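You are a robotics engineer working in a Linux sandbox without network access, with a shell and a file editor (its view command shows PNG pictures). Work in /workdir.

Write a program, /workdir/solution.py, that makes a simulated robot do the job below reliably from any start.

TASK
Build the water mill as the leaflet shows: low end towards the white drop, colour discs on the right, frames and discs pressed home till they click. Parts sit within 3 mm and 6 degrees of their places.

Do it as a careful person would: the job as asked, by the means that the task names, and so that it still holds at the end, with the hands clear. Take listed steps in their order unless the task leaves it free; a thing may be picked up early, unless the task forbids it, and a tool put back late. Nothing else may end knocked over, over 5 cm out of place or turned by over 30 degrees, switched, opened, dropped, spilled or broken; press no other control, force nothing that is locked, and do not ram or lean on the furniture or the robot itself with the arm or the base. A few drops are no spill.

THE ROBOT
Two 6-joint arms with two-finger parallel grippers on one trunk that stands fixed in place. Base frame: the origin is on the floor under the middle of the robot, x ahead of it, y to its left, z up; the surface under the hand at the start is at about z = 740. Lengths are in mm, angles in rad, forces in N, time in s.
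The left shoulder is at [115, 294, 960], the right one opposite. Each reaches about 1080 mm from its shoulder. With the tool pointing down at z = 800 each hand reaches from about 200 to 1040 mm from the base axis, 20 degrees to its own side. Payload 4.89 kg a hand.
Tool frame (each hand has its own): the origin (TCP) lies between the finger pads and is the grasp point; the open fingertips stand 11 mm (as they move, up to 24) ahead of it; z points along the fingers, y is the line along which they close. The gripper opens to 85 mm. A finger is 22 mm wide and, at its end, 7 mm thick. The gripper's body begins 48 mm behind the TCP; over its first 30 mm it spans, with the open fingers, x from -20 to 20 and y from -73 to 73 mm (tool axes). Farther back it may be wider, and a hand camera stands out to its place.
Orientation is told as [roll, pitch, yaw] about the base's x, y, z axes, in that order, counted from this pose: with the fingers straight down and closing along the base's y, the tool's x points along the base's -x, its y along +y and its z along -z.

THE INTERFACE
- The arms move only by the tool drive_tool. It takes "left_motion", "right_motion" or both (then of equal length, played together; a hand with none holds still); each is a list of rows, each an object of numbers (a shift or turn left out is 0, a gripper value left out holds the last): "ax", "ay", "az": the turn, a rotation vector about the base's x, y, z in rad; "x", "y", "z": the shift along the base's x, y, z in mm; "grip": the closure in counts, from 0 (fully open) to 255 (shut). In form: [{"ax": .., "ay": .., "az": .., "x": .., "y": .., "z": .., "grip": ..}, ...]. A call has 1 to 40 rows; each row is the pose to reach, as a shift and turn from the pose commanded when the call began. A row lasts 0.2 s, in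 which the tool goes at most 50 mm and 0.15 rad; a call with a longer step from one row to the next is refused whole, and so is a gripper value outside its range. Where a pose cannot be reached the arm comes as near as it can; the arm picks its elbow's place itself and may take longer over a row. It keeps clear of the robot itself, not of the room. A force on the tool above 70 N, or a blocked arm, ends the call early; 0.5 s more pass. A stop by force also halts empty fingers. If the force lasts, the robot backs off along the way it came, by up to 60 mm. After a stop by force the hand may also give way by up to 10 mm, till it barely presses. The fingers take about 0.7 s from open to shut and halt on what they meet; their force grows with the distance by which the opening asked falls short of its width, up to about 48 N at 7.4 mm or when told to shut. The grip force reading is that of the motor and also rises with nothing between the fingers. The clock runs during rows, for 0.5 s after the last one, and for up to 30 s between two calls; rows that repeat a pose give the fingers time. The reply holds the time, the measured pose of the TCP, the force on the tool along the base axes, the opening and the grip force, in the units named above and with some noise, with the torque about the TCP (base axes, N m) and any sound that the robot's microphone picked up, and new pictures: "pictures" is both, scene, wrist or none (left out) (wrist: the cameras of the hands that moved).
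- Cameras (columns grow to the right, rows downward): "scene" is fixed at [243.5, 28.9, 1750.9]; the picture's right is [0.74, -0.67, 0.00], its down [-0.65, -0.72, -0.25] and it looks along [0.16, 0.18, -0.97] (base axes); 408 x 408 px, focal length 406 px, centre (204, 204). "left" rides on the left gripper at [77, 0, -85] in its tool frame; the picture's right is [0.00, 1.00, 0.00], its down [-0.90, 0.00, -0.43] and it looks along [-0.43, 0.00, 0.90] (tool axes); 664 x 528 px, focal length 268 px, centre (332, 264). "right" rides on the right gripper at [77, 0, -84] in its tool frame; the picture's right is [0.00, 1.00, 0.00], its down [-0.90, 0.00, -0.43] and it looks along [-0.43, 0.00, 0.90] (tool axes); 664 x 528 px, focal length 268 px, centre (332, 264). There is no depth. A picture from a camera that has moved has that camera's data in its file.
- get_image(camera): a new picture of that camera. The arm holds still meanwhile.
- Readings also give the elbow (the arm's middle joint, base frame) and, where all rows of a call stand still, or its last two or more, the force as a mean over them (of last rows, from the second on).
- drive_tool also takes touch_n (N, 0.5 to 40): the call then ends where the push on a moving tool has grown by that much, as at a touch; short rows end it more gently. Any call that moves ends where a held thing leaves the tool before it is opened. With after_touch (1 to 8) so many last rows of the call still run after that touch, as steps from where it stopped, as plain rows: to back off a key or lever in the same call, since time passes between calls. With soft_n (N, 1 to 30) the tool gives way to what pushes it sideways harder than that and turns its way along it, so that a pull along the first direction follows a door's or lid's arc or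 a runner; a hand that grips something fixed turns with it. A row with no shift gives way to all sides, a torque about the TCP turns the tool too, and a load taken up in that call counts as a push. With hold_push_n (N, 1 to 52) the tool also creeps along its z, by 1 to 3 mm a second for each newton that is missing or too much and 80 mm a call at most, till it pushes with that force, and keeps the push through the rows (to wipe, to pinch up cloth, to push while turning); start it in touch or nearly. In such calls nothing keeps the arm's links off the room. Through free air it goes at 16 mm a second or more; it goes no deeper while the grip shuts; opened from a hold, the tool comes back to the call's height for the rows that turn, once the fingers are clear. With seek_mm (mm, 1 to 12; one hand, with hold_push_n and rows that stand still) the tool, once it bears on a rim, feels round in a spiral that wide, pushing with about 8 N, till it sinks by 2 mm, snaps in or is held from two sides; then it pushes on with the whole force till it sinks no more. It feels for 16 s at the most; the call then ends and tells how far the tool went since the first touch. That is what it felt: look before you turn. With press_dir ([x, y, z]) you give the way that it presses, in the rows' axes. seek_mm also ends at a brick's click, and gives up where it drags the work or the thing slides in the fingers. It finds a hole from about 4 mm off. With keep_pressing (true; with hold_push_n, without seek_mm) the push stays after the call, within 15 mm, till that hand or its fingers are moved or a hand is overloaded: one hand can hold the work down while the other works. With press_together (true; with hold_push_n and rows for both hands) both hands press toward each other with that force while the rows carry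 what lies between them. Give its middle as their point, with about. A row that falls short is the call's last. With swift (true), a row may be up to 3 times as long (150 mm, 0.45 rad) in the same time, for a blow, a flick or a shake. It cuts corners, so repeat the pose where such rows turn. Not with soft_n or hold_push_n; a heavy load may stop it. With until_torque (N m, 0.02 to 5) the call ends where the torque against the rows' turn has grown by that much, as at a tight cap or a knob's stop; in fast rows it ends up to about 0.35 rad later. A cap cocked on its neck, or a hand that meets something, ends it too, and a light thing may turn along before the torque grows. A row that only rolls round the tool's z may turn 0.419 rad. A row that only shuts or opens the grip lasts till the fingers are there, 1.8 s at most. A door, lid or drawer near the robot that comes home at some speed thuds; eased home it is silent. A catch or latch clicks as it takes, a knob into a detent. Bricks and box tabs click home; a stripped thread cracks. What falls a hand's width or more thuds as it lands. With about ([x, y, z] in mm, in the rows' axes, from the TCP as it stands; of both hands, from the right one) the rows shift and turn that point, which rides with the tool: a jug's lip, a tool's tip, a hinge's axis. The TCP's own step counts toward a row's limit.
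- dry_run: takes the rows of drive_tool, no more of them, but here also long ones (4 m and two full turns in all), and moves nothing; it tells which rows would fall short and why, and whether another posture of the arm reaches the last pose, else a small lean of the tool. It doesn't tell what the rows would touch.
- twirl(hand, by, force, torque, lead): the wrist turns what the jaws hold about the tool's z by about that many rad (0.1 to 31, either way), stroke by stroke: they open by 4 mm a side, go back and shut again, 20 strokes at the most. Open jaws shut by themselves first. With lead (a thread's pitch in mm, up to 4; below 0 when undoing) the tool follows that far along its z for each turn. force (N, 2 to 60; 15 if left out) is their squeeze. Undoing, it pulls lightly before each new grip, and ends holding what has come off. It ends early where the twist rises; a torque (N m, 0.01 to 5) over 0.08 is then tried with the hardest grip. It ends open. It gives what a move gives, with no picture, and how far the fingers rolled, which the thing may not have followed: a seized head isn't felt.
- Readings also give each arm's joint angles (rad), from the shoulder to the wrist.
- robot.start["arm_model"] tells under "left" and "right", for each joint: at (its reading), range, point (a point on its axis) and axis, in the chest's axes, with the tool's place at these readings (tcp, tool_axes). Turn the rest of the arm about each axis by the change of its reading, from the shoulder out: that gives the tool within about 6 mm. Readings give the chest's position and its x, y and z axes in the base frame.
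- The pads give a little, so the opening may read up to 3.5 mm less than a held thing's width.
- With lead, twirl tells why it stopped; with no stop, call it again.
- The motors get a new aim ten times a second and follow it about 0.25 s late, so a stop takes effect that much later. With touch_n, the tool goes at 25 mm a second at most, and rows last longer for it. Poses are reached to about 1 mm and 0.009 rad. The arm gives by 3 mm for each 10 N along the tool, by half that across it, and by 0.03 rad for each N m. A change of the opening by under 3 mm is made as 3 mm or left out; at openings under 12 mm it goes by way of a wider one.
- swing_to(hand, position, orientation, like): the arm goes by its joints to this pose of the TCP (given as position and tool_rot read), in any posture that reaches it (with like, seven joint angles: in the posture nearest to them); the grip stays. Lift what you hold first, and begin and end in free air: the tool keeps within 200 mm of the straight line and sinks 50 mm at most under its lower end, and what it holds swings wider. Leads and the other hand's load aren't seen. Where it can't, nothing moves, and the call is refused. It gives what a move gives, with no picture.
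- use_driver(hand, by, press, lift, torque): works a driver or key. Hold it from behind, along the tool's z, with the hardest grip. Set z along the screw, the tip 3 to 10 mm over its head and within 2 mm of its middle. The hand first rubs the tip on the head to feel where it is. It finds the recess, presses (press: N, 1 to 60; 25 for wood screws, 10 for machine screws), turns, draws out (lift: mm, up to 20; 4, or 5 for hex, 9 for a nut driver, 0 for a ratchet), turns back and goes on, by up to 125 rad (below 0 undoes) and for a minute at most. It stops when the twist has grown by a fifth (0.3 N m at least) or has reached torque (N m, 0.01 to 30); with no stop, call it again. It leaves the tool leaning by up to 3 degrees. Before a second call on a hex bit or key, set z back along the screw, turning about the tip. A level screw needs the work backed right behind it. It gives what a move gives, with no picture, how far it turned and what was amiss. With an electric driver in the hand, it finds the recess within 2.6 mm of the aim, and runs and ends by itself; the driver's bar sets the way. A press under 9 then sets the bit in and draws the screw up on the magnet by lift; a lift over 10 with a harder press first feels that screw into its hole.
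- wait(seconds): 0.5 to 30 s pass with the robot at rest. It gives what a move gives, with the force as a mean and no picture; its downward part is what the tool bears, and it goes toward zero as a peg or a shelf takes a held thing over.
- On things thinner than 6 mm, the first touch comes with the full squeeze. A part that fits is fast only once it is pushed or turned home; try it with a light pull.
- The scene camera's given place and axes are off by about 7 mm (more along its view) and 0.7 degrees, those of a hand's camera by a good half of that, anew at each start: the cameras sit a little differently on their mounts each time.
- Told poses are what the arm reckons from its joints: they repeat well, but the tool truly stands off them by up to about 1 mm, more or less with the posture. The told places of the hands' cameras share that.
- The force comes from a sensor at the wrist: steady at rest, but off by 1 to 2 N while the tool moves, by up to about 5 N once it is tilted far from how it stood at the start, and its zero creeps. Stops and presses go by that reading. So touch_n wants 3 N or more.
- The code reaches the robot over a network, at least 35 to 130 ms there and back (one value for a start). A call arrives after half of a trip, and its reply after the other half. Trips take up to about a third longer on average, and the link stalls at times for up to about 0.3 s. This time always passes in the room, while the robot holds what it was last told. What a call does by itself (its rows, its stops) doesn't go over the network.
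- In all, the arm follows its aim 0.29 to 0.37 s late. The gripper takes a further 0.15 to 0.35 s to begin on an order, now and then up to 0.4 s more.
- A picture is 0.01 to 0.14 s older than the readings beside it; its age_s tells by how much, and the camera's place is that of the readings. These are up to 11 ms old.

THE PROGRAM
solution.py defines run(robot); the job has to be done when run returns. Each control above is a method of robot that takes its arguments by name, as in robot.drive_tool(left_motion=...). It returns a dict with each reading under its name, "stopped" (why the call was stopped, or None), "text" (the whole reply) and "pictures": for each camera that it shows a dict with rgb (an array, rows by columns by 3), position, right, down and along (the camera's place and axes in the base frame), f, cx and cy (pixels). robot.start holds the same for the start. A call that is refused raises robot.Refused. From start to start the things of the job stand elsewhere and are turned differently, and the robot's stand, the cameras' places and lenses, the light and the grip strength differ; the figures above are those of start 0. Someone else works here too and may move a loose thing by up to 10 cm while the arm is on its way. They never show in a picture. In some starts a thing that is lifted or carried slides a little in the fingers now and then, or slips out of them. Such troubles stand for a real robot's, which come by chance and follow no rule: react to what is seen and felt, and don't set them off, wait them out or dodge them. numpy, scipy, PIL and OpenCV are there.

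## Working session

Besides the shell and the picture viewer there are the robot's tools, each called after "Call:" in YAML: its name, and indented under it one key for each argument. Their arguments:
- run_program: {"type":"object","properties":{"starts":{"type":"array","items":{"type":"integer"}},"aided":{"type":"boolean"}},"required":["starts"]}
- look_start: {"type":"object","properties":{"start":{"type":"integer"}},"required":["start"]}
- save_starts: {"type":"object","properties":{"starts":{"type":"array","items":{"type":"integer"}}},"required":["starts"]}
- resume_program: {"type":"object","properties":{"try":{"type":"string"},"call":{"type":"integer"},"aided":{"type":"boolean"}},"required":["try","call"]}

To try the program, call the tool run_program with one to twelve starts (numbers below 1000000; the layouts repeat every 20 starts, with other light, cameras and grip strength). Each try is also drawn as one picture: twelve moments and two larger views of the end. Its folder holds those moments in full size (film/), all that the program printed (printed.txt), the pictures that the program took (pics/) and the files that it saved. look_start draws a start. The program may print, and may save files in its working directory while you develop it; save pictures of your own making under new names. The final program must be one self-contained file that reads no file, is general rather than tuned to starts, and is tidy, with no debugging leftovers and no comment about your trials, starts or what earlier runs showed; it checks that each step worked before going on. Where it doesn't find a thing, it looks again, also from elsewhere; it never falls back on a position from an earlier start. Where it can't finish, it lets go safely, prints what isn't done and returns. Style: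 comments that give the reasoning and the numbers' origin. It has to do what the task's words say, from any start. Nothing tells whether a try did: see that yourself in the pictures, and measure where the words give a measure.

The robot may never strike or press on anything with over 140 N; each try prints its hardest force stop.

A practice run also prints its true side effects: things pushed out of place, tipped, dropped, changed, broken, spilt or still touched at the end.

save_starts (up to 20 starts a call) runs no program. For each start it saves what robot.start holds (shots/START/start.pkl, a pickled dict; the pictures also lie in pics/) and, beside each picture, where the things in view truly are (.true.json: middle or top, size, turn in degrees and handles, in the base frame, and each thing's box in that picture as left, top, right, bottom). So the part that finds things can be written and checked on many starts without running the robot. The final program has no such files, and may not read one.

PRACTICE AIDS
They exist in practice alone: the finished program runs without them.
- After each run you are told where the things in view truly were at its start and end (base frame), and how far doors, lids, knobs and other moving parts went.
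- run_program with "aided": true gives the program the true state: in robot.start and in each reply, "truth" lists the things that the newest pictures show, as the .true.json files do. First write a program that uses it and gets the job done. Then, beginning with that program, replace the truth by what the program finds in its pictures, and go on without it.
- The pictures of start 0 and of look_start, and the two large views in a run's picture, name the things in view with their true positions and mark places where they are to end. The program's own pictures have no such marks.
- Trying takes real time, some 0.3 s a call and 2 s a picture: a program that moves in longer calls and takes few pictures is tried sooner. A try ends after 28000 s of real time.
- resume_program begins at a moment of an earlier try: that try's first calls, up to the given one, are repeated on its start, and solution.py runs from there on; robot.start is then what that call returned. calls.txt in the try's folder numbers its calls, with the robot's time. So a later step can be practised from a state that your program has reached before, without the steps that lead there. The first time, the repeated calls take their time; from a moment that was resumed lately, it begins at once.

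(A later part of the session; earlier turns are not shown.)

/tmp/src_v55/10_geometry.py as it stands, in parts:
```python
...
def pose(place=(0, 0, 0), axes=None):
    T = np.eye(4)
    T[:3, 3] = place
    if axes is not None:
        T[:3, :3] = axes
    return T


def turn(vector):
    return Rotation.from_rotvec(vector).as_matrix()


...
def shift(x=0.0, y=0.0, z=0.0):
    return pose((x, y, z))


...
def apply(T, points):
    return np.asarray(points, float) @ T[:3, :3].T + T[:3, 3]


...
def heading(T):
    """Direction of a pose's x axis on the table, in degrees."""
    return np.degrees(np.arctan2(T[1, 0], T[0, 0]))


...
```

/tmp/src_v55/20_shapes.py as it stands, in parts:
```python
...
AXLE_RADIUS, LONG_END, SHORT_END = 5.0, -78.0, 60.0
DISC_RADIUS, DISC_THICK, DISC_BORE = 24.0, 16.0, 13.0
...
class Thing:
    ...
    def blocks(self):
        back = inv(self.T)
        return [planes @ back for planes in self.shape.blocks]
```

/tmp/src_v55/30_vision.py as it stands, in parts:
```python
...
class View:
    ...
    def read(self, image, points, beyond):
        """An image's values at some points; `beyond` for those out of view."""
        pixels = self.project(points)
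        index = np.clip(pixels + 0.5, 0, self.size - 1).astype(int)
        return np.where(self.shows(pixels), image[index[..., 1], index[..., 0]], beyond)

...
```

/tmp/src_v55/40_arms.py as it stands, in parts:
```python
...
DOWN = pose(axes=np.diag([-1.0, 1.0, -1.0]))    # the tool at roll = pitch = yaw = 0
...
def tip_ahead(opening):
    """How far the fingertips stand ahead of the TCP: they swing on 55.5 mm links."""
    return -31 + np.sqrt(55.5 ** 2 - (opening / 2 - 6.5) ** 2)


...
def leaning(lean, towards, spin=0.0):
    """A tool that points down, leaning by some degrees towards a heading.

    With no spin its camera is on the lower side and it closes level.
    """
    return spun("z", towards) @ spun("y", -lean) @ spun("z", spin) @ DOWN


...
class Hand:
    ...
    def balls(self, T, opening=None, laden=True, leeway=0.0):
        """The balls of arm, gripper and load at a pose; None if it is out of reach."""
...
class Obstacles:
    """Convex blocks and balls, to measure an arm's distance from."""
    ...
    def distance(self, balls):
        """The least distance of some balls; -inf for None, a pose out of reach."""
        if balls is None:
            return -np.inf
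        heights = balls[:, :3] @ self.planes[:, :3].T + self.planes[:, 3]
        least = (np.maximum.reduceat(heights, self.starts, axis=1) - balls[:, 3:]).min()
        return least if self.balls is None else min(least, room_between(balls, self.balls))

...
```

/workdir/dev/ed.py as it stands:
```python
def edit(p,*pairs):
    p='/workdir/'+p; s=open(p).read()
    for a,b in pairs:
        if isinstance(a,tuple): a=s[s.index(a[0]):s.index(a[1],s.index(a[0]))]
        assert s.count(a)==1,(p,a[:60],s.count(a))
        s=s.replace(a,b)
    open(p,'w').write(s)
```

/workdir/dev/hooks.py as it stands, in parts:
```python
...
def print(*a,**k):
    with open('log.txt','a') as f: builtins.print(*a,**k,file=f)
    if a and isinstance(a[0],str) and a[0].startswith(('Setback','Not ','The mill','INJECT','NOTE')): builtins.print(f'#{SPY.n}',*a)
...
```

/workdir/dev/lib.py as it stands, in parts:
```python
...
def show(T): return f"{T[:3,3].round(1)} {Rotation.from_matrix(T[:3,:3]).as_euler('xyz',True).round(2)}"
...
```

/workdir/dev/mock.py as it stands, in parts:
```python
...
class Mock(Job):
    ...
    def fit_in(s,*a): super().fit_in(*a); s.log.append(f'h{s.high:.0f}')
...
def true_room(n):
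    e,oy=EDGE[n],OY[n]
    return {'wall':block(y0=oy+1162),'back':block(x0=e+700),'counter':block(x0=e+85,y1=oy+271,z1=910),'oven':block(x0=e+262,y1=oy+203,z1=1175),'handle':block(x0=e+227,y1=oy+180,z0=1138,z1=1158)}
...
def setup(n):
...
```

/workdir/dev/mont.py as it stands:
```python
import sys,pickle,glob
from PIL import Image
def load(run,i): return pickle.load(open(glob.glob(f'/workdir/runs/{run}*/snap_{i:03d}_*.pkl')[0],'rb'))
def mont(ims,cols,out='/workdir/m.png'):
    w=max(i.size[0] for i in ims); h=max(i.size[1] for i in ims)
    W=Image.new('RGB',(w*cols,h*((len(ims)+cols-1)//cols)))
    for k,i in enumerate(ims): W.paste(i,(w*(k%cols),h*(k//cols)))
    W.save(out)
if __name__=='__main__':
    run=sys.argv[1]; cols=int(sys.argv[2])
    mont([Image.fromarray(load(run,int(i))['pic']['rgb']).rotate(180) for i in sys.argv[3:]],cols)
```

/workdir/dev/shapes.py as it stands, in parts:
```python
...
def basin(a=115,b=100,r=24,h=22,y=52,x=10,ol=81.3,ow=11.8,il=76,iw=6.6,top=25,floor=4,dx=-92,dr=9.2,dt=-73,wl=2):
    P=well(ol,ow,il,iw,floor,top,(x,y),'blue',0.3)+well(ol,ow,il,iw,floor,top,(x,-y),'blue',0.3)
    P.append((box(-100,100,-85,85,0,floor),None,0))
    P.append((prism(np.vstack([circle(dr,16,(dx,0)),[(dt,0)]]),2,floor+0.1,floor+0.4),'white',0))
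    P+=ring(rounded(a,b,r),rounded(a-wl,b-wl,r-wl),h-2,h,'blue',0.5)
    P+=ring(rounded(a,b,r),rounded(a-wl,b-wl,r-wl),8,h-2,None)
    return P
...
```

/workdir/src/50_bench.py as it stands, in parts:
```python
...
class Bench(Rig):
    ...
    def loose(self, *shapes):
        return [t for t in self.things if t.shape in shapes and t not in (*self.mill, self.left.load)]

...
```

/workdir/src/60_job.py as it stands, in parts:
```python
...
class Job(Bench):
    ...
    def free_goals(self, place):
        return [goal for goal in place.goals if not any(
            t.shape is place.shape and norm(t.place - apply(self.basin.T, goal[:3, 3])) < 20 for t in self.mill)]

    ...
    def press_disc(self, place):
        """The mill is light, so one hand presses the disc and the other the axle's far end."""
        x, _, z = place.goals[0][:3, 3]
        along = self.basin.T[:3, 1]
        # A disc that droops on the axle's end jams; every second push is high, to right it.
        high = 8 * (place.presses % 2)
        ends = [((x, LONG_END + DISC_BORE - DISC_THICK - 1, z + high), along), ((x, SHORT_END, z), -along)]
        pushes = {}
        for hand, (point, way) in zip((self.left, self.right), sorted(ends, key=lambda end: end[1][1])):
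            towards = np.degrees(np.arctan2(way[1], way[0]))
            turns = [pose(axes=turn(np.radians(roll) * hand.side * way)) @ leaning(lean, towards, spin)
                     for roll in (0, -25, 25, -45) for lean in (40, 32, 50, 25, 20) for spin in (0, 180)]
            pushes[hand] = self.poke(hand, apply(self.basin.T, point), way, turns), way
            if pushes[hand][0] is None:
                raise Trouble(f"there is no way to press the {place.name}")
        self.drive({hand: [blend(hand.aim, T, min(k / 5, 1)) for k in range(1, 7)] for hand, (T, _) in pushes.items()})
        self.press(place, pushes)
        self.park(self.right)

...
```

```bash
cd /workdir && cat > /tmp/b.py <<'EOF'
exec(open('dev/mock.py').read().split("if __name__")[0])
n=int(sys.argv[1])
j=setup(n); j.left.T=j.left.aim=shift(290,380,1120)@DOWN; j.right.T=j.right.aim=shift(290,-380,1120)@DOWN
for place in j.places[:5]:
    t=j.loose(place.shape)[0]; j.fit_in(place,t,j.free_goals(place)[0])
x,_,z=place.goals[0][:3,3]; along=j.basin.T[:3,1]
print('basin',show(j.basin.T) if 'show' in globals() else j.basin.place,heading(j.basin.T),[t.place.round() for t in j.trays.values()])
ends=[((x,LONG_END+DISC_BORE-DISC_THICK-1,z),along),((x,SHORT_END,z),-along)]
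point,way=sorted(ends,key=lambda e:e[1][1])[1]; point=apply(j.basin.T,point); hand=j.right
towards=np.degrees(np.arctan2(way[1],way[0]))
room=Obstacles(j.room); mill=Obstacles([b for t in j.things for b in t.blocks()]); tr=Obstacles(list(true_room(n).values()))
for roll in (25,12,0,-12,-25,-35,-45,-60):
    row=[]
    for lean in (50,40,32,25,20,16,12):
        best=None
        for spin in (0,180):
            axes=pose(axes=turn(np.radians(roll)*hand.side*way))@leaning(lean,towards,spin)
            edges=apply(axes,[(x,0,tip_ahead(0)) for x in (-11,11)])
            T=shift(*point-edges[edges@way>(edges@way).max()-1].mean(0))@axes
            b=hand.balls(shift(*-15*way)@T,0); b2=hand.balls(T,0,leeway=.2)
            if b is None: continue
            b2=b2[norm(b2[:,:3]-T[:3,3],axis=1)>22]
            r=(room.distance(b),tr.distance(b),mill.distance(b),mill.distance(b2))
            if best is None or min(r[0],r[3])>min(best[0],best[3]): best=r
        row.append('      --       ' if best is None else '%4.0f%4.0f%4.0f%4.0f'%best)
    print(f'{roll:4d}',' |'.join(row))
EOF
for n in 13 11 19 2; do python3 /tmp/b.py $n; done
```

```text
basin [638. 358. 740.] [0. 0. 7.] 7.0 [array([603.,  94., 740.]), array([593., 640., 740.])]
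  25  -61 -21  17  26 | -47  -5  17  22 | -42   3  17  18 | -20  14  17  14 | -23  24  17  11 |  -8  39  16   4 |      --       
  12  -61 -28  17  26 | -38   1  17  22 | -28  15  17  18 | -13  22  12  12 |  -9  37  17  11 |   5  49  16   4 |  13  47  11  -4
   0  -48 -43  17  26 | -37   0  17  22 | -13  25  17  18 |  -8  35  17  14 |   7  54  17  11 |  21  56  16   8 |  22  61  16   6
 -12  -64 -62  17  17 | -23 -21  17  22 |  -6   7  17  18 |   8  29  17  14 |  26  42  17  11 |  29  52  16   8 |  33  61  16   6
 -25  -90 -76  12  11 | -53 -48   9   9 | -28 -22  17  17 |  -8   4  17  14 |   5  24  17  11 |  15  40  16   8 |  31  47  16   6
 -35 -100 -79   5   5 | -73 -47   2   0 | -46 -26   4   4 | -20  -9   9   9 |  -1   6  12  11 |   6  21  11   8 |  13  37  11   6
 -45 -105 -83  -6  -6 | -79 -57  -1  -3 | -58 -32  -8  -9 | -34 -13  -6  -6 | -15  -5  -3  -3 |  -1   7  -1  -1 |   4  21   0   4
 -60 -111 -86 -26 -26 | -87 -59 -10 -13 | -62 -36 -12 -18 | -38 -12 -15 -19 | -33  -2 -23 -23 | -23   4 -18 -18 |  -9  17 -14 -16
basin [616. 354. 740.] [0. 0. 1.] 1.0 [array([656.,  88., 740.]), array([578., 620., 740.])]
  25  -47 -35 -20 -20 | -35   2  -1   0 | -22  10   3  14 |  -5  18   6  14 |  -5  33   7  11 |   7  39   7   4 |  18  42   8  -4
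  12  -45 -43 -21 -20 | -18   4   2   2 | -10  28   8  13 |   9  34   6  14 |  11  52   7  11 |  26  49   8   4 |  30  60   9  -4
   0  -56 -54 -21 -19 | -11  -9   3   3 |  10  23   8  11 |  17  47   7  14 |  33  59   7  11 |  42  68   8   8 |  40  83  10   6
 -12  -72 -70 -20 -19 | -30 -28   2   2 |   0   2   8  11 |  23  25   7  14 |  38  40   6  11 |  48  50   8   8 |  58  64   9   6
 -25  -89 -68 -20 -18 | -57 -39  -1   0 | -31 -12   3  10 |  -6  15   6  14 |  14  33   7  11 |  31  41   7   8 |  47  49   8   6
 -35  -84 -75 -19 -18 | -55 -48  -6  -5 | -28 -23  -2   1 | -11   2   1   5 |   0  21   3   7 |  15  36   5   8 |  31  45   6   6
 -45  -90 -69 -19 -17 | -62 -41  -9  -5 | -36 -17  -6   0 | -13  -6  -2   4 |  -5  10   1   7 |   3  24   3   8 |  18  39   6   6
 -60  -91 -59 -19 -29 | -62 -28 -11 -10 | -39  -4  -6  -5 | -26  10  -3  -3 | -10  28  -2  -5 |   3  36  -2  -2 |   8  41   1   1
basin [394. 146. 740.] [ 0.  0. -5.] -5.0 [array([385., 419., 740.]), array([ 412., -118.,  740.])]
  25  -33 -31 -21 -20 | -21  10   0   0 | -12  27  10  17 |   2  40  12  14 |   7  46  11  11 |  14  54  10   4 |  15  58  11  -4
  12  -44 -42 -20 -21 |  -9   1   2   2 |  -0  31   8  18 |  13  53  11  14 |  20  63  12  11 |  26  68  10   4 |  29  73  10  -4
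   0  -57 -55 -20 -21 | -15 -13   3   3 |  13  17  11  18 |  23  41  13  14 |  36  56  12  11 |  36  67  11   8 |  48  77  10   6
 -12  -75 -59 -19 -20 | -34 -32   2   2 |  -5  -3   8  18 |  18  20  12  14 |  33  35  12  11 |  44  48  11   8 |  55  65  10   6
 -25  -82 -46 -19 -19 | -50 -36   0   0 | -21  -7   8  10 |   7  21  12  14 |  28  41  11  11 |  45  51  10   8 |  59  62  11   6
 -35  -75 -38 -18 -19 | -42 -27  -5  -3 | -14   0   1   4 |  11  25   5   9 |  30  44   7  11 |  45  59  11   8 |  60  69  12   6
 -45  -67 -40 -18 -19 | -31 -16 -11  -5 |   0  14  -4   2 |  23  37   2   7 |  39  53   8  11 |  52  65  10   8 |  65  73  11   6
 -60  -53 -27 -30 -30 | -14  -0 -13 -14 |  20  34  -7 -12 |  35  64 -15 -20 |  44  83 -17 -18 |  51  90 -11 -10 |  56  97  -3  -2
basin [621. 365. 740.] [ 0.  0. -2.] -2.0 [array([613., 626., 740.]), array([618.,  77., 740.])]
  25  -47 -45   4   5 | -35   4  17  18 | -22  18  17  18 | -10  24  17  14 |  -5  40  17  11 |  -1  41  16   4 |  13  47  11  -4
  12  -51 -49   3   4 | -15  -1  17  19 | -10  32  17  18 |   6  44  17  14 |   7  54  17  11 |  21  55  16   4 |  26  69  11  -4
   0  -61 -59   3   4 | -15 -13  13  13 |  12  20  17  18 |  15  44  17  14 |  32  60  17  11 |  35  71  16   8 |  37  82  16   6
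 -12  -68 -56   2   3 | -32 -28   7   8 |  -2   0  17  18 |  22  26  17  14 |  37  47  17  11 |  51  64  16   8 |  65  80  16   6
 -25  -64 -62  -2   3 | -32 -26   1   2 |  -4  -0  16  17 |  18  20  17  14 |  30  33  17  11 |  39  48  16   8 |  52  64  16   6
 -35  -68 -56 -12  -5 | -40 -28  -3  -2 | -14  -2   6  13 |  10  20  15  14 |  29  31  17  11 |  36  38  16   8 |  43  49  16   6
 -45  -72 -49 -12 -11 | -46 -27  -5  -5 | -22 -10   7   8 |   1  13  12  12 |  19  27  15  11 |  31  33  16   8 |  36  38  16   6
 -60  -72 -39 -29 -29 | -44 -15 -25 -29 | -20   8 -22 -32 |  -4  27 -28 -27 |   1  34 -20 -20 |  13  45 -14 -14 |  25  58  -9  -8
```

```bash
cd /workdir && python3 - <<'EOF'
exec(open('dev/ed.py').read())
edit('src/60_job.py',("for roll in (0, -25, 25, -45) for lean in (40, 32, 50, 25, 20) for spin in (0, 180)]","for roll in (0, -12, -25, 25) for lean in (40, 32, 50, 25, 20, 16) for spin in (0, 180)]"))
EOF
python3 dev/build.py && (python3 /tmp/a.py 0 > /tmp/a0.txt & python3 /tmp/a.py 1 > /tmp/a1.txt; wait); cat /tmp/a0.txt /tmp/a1.txt | sort -n
```

```text
0 h0 h0 h0 h0 h0 l40:21 r32:17 h0 l40:21 r25:14 | h0 h0 h0 h0 h0 l40:21 r32:18 h0 l40:21 r32:10 | h0 h0 h0 h0 h0 l40:21 r32:18 h0 l40:21 r32:15 | h0 h0 h0 h0 h0 l40:21 r32:18 h0 l40:21 r25:14
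1 h0 h0 h0 h0 h0 l32:18 r40:9 h0 l40:22 r40:21 | h0 h0 h0 h0 h0 l32:18 r40:12 h0 l40:22 r40:21 | h0 h0 h0 h0 h0 l32:18 r40:12 h0 l40:22 r40:21 | h0 h0 h0 h0 h0 l32:18 r40:11 h0 l40:22 r40:21
2 h0 h0 h0 h0 h0 l40:21 r32:9 h0 l40:21 r28:14 | h0 h0 h0 h0 h0 l40:21 r25:14 h0 l40:21 r28:14 | h0 h0 h0 h0 h0 l40:21 r32:13 h0 l40:21 r20:11 | h0 h0 h0 h0 h0 l40:21 r25:14 h0 l40:21 r28:14
3 h0 h0 h0 h0 h0 l40:21 r32:15 h0 l40:21 r32:4 | h0 h0 h0 h0 h0 l40:21 r32:14 h0 l40:21 r25:14 | h0 h0 h0 h0 h0 l40:21 r32:16 h0 l40:21 r25:14 | h0 h0 h0 h0 h0 l40:21 r32:17 h0 l40:21 r32:10
4 h0 h0 h0 h0 h0 l40:21 r32:16 h0 l40:21 r32:18 | h0 h0 h0 h0 h0 l40:21 r32:12 h0 l40:21 r40:21 | h0 h0 h0 h0 h0 l40:21 r32:11 h0 l40:21 r32:18 | h0 h0 h0 h0 h0 l32:17 r32:11 h0 l32:17 r32:18
5 h0 h0 h0 h0 h0 l40:21 r32:18 h0 l40:18 r32:18 | h0 h0 h0 h0 h0 l32:17 r32:18 h0 l32:17 r32:18 | h0 h0 h0 h0 h0 l40:21 r32:15 h0 l40:21 r32:18 | h0 h0 h0 h0 h0 l40:21 r32:11 h0 l40:21 r32:18
6 h0 h0 h0 h0 h0 l32:17 r32:18 h0 l32:17 r40:17 | h0 h0 h0 h0 h0 l32:17 r32:18 h0 l32:17 r40:22 | h0 h0 h0 h0 h0 l32:17 r32:18 h0 l32:17 r32:18 | h0 h0 h0 h0 h0 l32:17 r32:18 h0 l32:17 r40:20
7 h0 h0 h0 h0 h0 l40:21 r32:12 h0 l40:21 r25:5 | h0 h0 h0 h0 h0 l40:21 r25:14 h0 l40:21 r16:8 | h0 h0 h0 h0 h0 l40:21 r25:14 h0 l40:21 r20:11 | h0 h0 h0 h0 h0 l40:21 r25:14 h0 l40:21 r20:11
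8 h0 h0 h0 h0 h0 l40:21 r32:18 h0 l32:17 r32:18 | h0 h0 h0 h0 h0 l25:13 r32:18 h0 l40:19 r32:18 | h0 h0 h0 h0 h0 l32:17 r40:5 h0 l40:21 r32:18 | h0 h0 h0 h0 h0 l40:21 r32:18 h0 l40:18 r32:18
9 h0 h0 h0 h0 h0 l40:21 r32:18 h0 l40:21 r25:14 | h0 h0 h0 h0 h0 l40:21 r32:18 h0 l40:21 r25:14 | h0 h0 h0 h0 h0 l40:21 r32:18 h0 l40:21 r25:14 | h0 h0 h0 h0 h0 l40:21 r32:18 h0 l40:21 r25:14
10 h0 h0 h0 h0 h0 l40:21 r32:18 h0 l40:21 r32:18 | h0 h0 h0 h0 h0 l40:21 r32:18 h0 l40:21 r32:18 | h0 h0 h0 h0 h0 l40:21 r32:18 h0 l40:21 r32:18 | h0 h0 h0 h0 h0 l40:21 r32:18 h0 l40:21 r32:18
11 h0 h0 h0 h0 h0 l40:21 r32:11 h0 l40:21 r20:11 | h0 h0 h0 h0 h0 l40:21 r32:11 h0 l40:21 r16:8 | h0 h0 h0 h0 h0 l40:21 r32:11 h0 l40:21 r20:11 | h0 h0 h0 h0 h0 l40:21 r32:11 h0 l40:21 r20:11
12 h0 h0 h0 h0 h0 l40:21 r32:18 h0 l40:21 r25:14 | h0 h0 h0 h0 h0 l40:21 r32:18 h0 l40:21 r25:14 | h0 h0 h0 h0 h0 l40:21 r32:18 h0 l40:21 r25:14 | h0 h0 h0 h0 h0 l40:21 r32:16 h0 l40:21 r32:18
13 h0 h0 h0 h0 h0 l40:21 r16:8 h0 l40:21 r23:7 | h0 h0 h0 h0 h0 l40:21 r20:11 h0 l40:21 r32:11 | h0 h0 h0 h0 h0 l40:21 r20:11 h0 l40:21 r32:11 | h0 h0 h0 h0 h0 l40:21 r20:11 h0 l40:21 r23:9
14 h0 h0 h0 h0 h0 l40:21 r32:18 h0 l40:21 r23:11 | h0 h0 h0 h0 h0 l40:21 r32:18 h0 l40:21 r34:18 | h0 h0 h0 h0 h0 l40:21 r32:18 h0 l40:21 r34:18 | h0 h0 h0 h0 h0 l40:21 r32:8 h0 l40:21 r20:8
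15 h0 h0 h0 h0 h0 l40:21 r25:14 h0 l40:21 r28:14 | h0 h0 h0 h0 h0 l40:21 r25:14 h0 l40:21 r23:11 | h0 h0 h0 h0 h0 l40:21 r25:14 h0 l40:21 r23:11 | h0 h0 h0 h0 h0 l40:21 r25:13 h0 l40:21 r23:11
16 h0 h0 h0 h0 h0 l40:21 r25:14 h0 l40:18 r25:11 | h0 h0 h0 h0 h0 l40:21 r25:14 h0 l40:21 r25:10 | h0 h0 h0 h0 h0 l40:21 r32:18 h0 l40:21 r25:14 | h0 h0 h0 h0 h0 l40:21 r32:18 h0 l32:17 r25:14
17 h0 h0 h0 h0 h0 l40:21 r16:8 h0 l40:21 r32:11 | h0 h0 h0 h0 h0 l40:21 r16:8 h0 l40:21 r32:11 | h0 h0 h0 h0 h0 l40:21 r20:8 h0 l40:21 r20:8 | h0 h0 h0 h0 h0 l40:21 r23:11 h0 l40:21 r29:8
18 h0 h0 h0 h0 h0 l32:17 r32:18 h0 l32:17 r25:14 | h0 h0 h0 h0 h0 l32:17 r32:18 h0 l32:17 r25:14 | h0 h0 h0 h0 h0 l40:21 r32:18 h0 l40:21 r25:14 | h0 h0 h0 h0 h0 l40:17 r32:18 h0 l32:17 r25:14
19 h0 h0 h0 h0 h0 l20:9 r32:14 h0 l40:21 r25:10 | h0 h0 h0 h0 h0 l25:13 r32:15 h0 l40:21 r25:13 | h0 h0 h0 h0 h0 l20:9 r32:16 h0 l40:21 r20:11 | h0 h0 h0 h0 h0 l25:13 r32:12 h0 l40:21 r25:14
```

```bash
cd /workdir && ls runs | tail -22 | tr '\n' ' '; grep -n "INJECT\|Setback\|RECOG\|=====" runs/048_start80/log.txt | tail -40; grep -n "INJECT\|Setback\|RECOG\|=====" runs/048_start85/log.txt | tail -40; cat dev/lib.py
```

```text
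046_start72 046_start73 046_start74 046_start75 046_start76 046_start77 047_start67 048_start78 048_start79 048_start80 048_start81 048_start82 048_start83 048_start84 048_start85 049_start79 050_start79 051_start79 052_start79 053_start79 054_start79 055_start79 569:   RECOGNISED strainer 3 views near [545. 466. 767.] None
578:   RECOGNISED strainer 3 views near [ 475.  203. 1007.] None
581:   RECOGNISED strainer 1 views near [751. 377. 767.] None
583:===== strainer cpu 75
584:Setback: the strainer is not to be seen.
602:   RECOGNISED strainer 0 views near [919. 353. 767.] None
610:   RECOGNISED strainer 3 views near [627. 235. 947.] None
617:   RECOGNISED strainer 3 views near [550. 469. 767.] None
619:===== strainer cpu 84
620:Setback: the strainer is not to be seen.
645:   RECOGNISED strainer 3 views near [242. 125. 767.] None
653:   RECOGNISED strainer 3 views near [543. 245. 947.] None
660:   RECOGNISED strainer 3 views near [ 353. -259.  767.] None
662:===== strainer cpu 94
663:Setback: the strainer is not to be seen.
688:   RECOGNISED strainer 3 views near [ 474.  203. 1007.] None
694:   RECOGNISED strainer 2 views near [387. 606. 767.] None
702:   RECOGNISED strainer 3 views near [552. 476. 767.] None
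704:===== strainer cpu 105
705:Setback: the strainer is not to be seen.
726:   RECOGNISED strainer 1 views near [749. 374. 767.] None
733:   RECOGNISED strainer 3 views near [240. 125. 767.] None
741:   RECOGNISED strainer 3 views near [543. 246. 947.] None
743:===== strainer cpu 116
744:Setback: the strainer is not to be seen.
768:   RECOGNISED strainer 3 views near [ 353. -259.  767.] None
776:   RECOGNISED strainer 3 views near [ 473.  202. 1007.] None
779:   RECOGNISED strainer 1 views near [752. 376. 767.] None
781:===== strainer cpu 126
782:Setback: the strainer is not to be seen.
806:   RECOGNISED strainer 3 views near [549. 469. 767.] None
813:   RECOGNISED strainer 3 views near [242. 124. 767.] None
821:   RECOGNISED strainer 3 views near [531. 265. 947.] None
823:===== strainer cpu 135
824:Setback: the strainer is not to be seen.
842:   RECOGNISED strainer 0 views near [916. 353. 767.] None
850:   RECOGNISED strainer 3 views near [626. 235. 947.] None
857:   RECOGNISED strainer 3 views near [ 354. -259.  767.] None
859:===== strainer cpu 144
860:Setback: the strainer is not to be seen.
739:   RECOGNISED strainer 3 views near [ 364. -263.  767.] None
741:===== upper wheel cpu 124
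743:===== strainer cpu 124
744:Setback: the strainer is not to be seen.
772:   RECOGNISED wheel 3 views near [554. 148. 890.] [552.7 158.3 889.7] [ 2.05 -0.07  2.  ]
784:   RECOGNISED strainer 3 views near [628.  86. 947.] None
785:   RECOGNISED strainer 0 views near [907.  63. 767.] None
793:   RECOGNISED strainer 3 views near [ 607.  159. 1037.] None
795:===== upper wheel cpu 142
797:===== strainer cpu 142
798:Setback: the strainer is not to be seen.
826:   RECOGNISED wheel 3 views near [554. 148. 891.] [552.6 157.7 890. ] [ 0.44 -0.02  1.13]
834:   RECOGNISED strainer 1 views near [844. -64. 767.] None
842:   RECOGNISED strainer 3 views near [287.  45. 767.] None
849:   RECOGNISED strainer 3 views near [ 288. -134.  767.] None
851:===== upper wheel cpu 157
853:===== strainer cpu 157
854:Setback: the strainer is not to be seen.
882:   RECOGNISED strainer 2 views near [286. 601. 767.] None
893:   RECOGNISED strainer 3 views near [ 364. -263.  767.] None
901:   RECOGNISED strainer 3 views near [ 602.  156. 1037.] None
903:===== strainer cpu 166
904:Setback: the strainer is not to be seen.
935:   RECOGNISED strainer 3 views near [ 286. -102.  767.] None
946:   RECOGNISED strainer 3 views near [ 365. -262.  767.] None
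954:   RECOGNISED strainer 3 views near [ 601.  156. 1037.] None
956:===== strainer cpu 177
957:Setback: the strainer is not to be seen.
985:   RECOGNISED wheel 3 views near [554. 148. 890.] [552.2 157.7 890.2] [ 0.11 -0.02  0.8 ]
990:   RECOGNISED strainer 0 views near [866.  40. 767.] None
998:   RECOGNISED strainer 3 views near [ 286. -101.  767.] None
1009:   RECOGNISED strainer 3 views near [ 366. -262.  767.] None
1011:===== upper wheel cpu 191
1013:===== strainer cpu 191
1014:Setback: the strainer is not to be seen.
1045:   RECOGNISED strainer 3 views near [ 603.  156. 1037.] None
1053:   RECOGNISED strainer 3 views near [ 285. -101.  767.] None
1064:   RECOGNISED strainer 3 views near [ 363. -264.  767.] None
1066:===== strainer cpu 204
1067:Setback: the strainer is not to be seen.
import sys,glob,pickle,json,time
sys.path.insert(0,'/workdir/dev')
exec(''.join(open(f).read() for f in sorted(glob.glob('/workdir/src/[0-9]*.py'))))
from PIL import Image
from mont import load,mont
def overlay(view,things,sc=2,crop=None,others=()):
    im=cv2.resize((255*(view.image/255.)**0.8).astype('uint8'),None,fx=sc,fy=sc,interpolation=cv2.INTER_CUBIC)
    allp=[]
    for t in things:
        P,n,c,_,s=visible_edges(view,t,[o for o in [*things,*others] if o is not t]+(view.hiders if t.shape.name!='pads' else [])); uv=view.project(apply(t.T,P)); allp.append(uv)
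        for p,sl in zip(uv,s):
            q=np.round((p+0.5)*sc-0.5).astype(int); k=1+(sc>1.5); im[q[1]:q[1]+k,q[0]:q[0]+k]=(255,0,255) if sl else (0,255,255)
    if crop and allp:
        a=np.vstack(allp); lo=np.maximum(a.min(0)-crop,0)*sc; hi=(a.max(0)+crop)*sc
        im=im[int(lo[1]):int(hi[1]),int(lo[0]):int(hi[0])]
    return Image.fromarray(im[::-1,::-1].copy())
NAMES={'mill basin':(BASIN,90,740),'side frame':(FRAME,90,749),'paddle wheel':(WHEEL,-93+3,787),'colour disc':(DISC,0,745),'yellow bridge':(BRIDGE,90,745),'orange hopper':(HOPPER,90,748),'hopper strainer':(STRAINER,90,745),'frame tray':(TRAY,90,740),'wheel tray':(TRAY,90,740)}
def true_things(lst):
    out=[]
    for t in lst:
        if t['name'] in NAMES:
            sh,dy,z=NAMES[t['name']]; out.append(Thing(sh,shift(*t['centre'][:2],z)@spun('z',t['yaw']+dy)))
    return out
def show(T): return f"{T[:3,3].round(1)} {Rotation.from_matrix(T[:3,:3]).as_euler('xyz',True).round(2)}"
_h=open('/workdir/dev/hooks.py').read()
SHAPES={k:s for k,s in list(globals().items()) if isinstance(s,Shape)}
class Spy: pass
exec(_h[_h.index('def freeze'):_h.index('def checkpoint')])
def runpath(run):
    r,_,st=str(run).partition('_'); return glob.glob(f'/workdir/runs/{int(r):03d}_start{st or "*"}')[0]
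def getview(run,n):
    pic,name,st,truth=pickle.load(open(f'{runpath(run)}/view_{n:03d}.pkl','rb')); j=thaw(st,{},None); h=getattr(j,name)
    v=View(pic,h.cast,h.mount); v.hiders=[j.left.fingers(),j.right.fingers()]; v.pads=h.pads(); return v,j,h
def getcp(run,name): return thaw(pickle.load(open(f'{runpath(run)}/cp_{name}.pkl','rb'))[1],{},None)
np.set_printoptions(suppress=True,linewidth=200)
def residuals(v,t,others,key=None):
    P,n,c,s,b=visible_edges(v,t,[o for o in others if o is not t]+v.hiders); W=apply(t.T,P)
    m,su=find_edges(v,v.project(W),n,c,b,2); d=apply(inv(v.T),W)[:,2]; mm=m*d/v.focal
    G={}
    for p,x,w,sl,nn,cc in zip(P,mm,su,s,n,c): G.setdefault(key(p,sl,nn,cc),[]).append((x,w))
    for k in sorted(G):
        a=np.array(G[k]); ok=a[:,1]>0.15
        if len(a)>=5: print('     ',k,len(a),ok.sum(),round(np.median(a[ok,0]),2) if ok.any() else None)
def why(j,h,T,opening,ignore=()):
    a=posture(h.side,T,0)
    if a is None: return 'IK'
    b=h.balls(T,opening)
    if b is None: return f'roll{a[0][5]:.1f}'
    best=[]
    def d(planes): 
        x=(b[:,:3]@planes[:,:3].T+planes[:,3]).max(1)-b[:,3]; return x.min(),x.argmin()
    for k,p in enumerate(j.room): best.append((*d(p),f'room{k}'))
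    for t in j.things:
        if t is not h.load and t not in ignore:
            for p in t.blocks(): best.append((*d(p),t.shape.name))
    o=j.other(h); ob=o.balls(o.T); x=norm(b[:,None,:3]-ob[:,:3],axis=2)-b[:,3:]-ob[:,3]; best.append((x.min(),x.min(1).argmin(),'arm'))
    c,k,nm=min(best); part=['upper','elbow','fore','w1','w2','w3','body','cam','finger','load'][np.searchsorted([7,10,21,25,29,35,36,38,56],k,side='right')]
    return f'{c:.0f}:{part}-{nm}'
def supportpic(v,things,others,sc=4,crop=None):
    im=cv2.resize((255*(v.image/255.)**0.6).astype('uint8'),None,fx=sc,fy=sc,interpolation=cv2.INTER_CUBIC)
    for t in things:
        P,n,c,s,b=visible_edges(v,t,[o for o in dict.fromkeys([*things,*others]) if o is not t]+v.hiders); uv=v.project(apply(t.T,P))
        if len(P)<5: continue
        m,su=find_edges(v,uv,n,c,b,2); cov=v.covered(uv-2*n,t.shape.colour)
        for p,sl,mm,ss,cc in zip(uv,s,m,su,cov):
            q=np.round((p+0.5)*sc-0.5).astype(int)
            col=(90,90,90) if cc else (0,255,0) if ss>0.2 and abs(mm)<1.2 else (255,160,0) if ss>0.2 else (255,0,0)
            cv2.circle(im,tuple(map(int,q)),2 if sl else 1,col,-1)
    im=im[::-1,::-1]
    if crop: im=im[crop[1]*sc:crop[3]*sc,crop[0]*sc:crop[2]*sc]
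    return Image.fromarray(im.copy())
```

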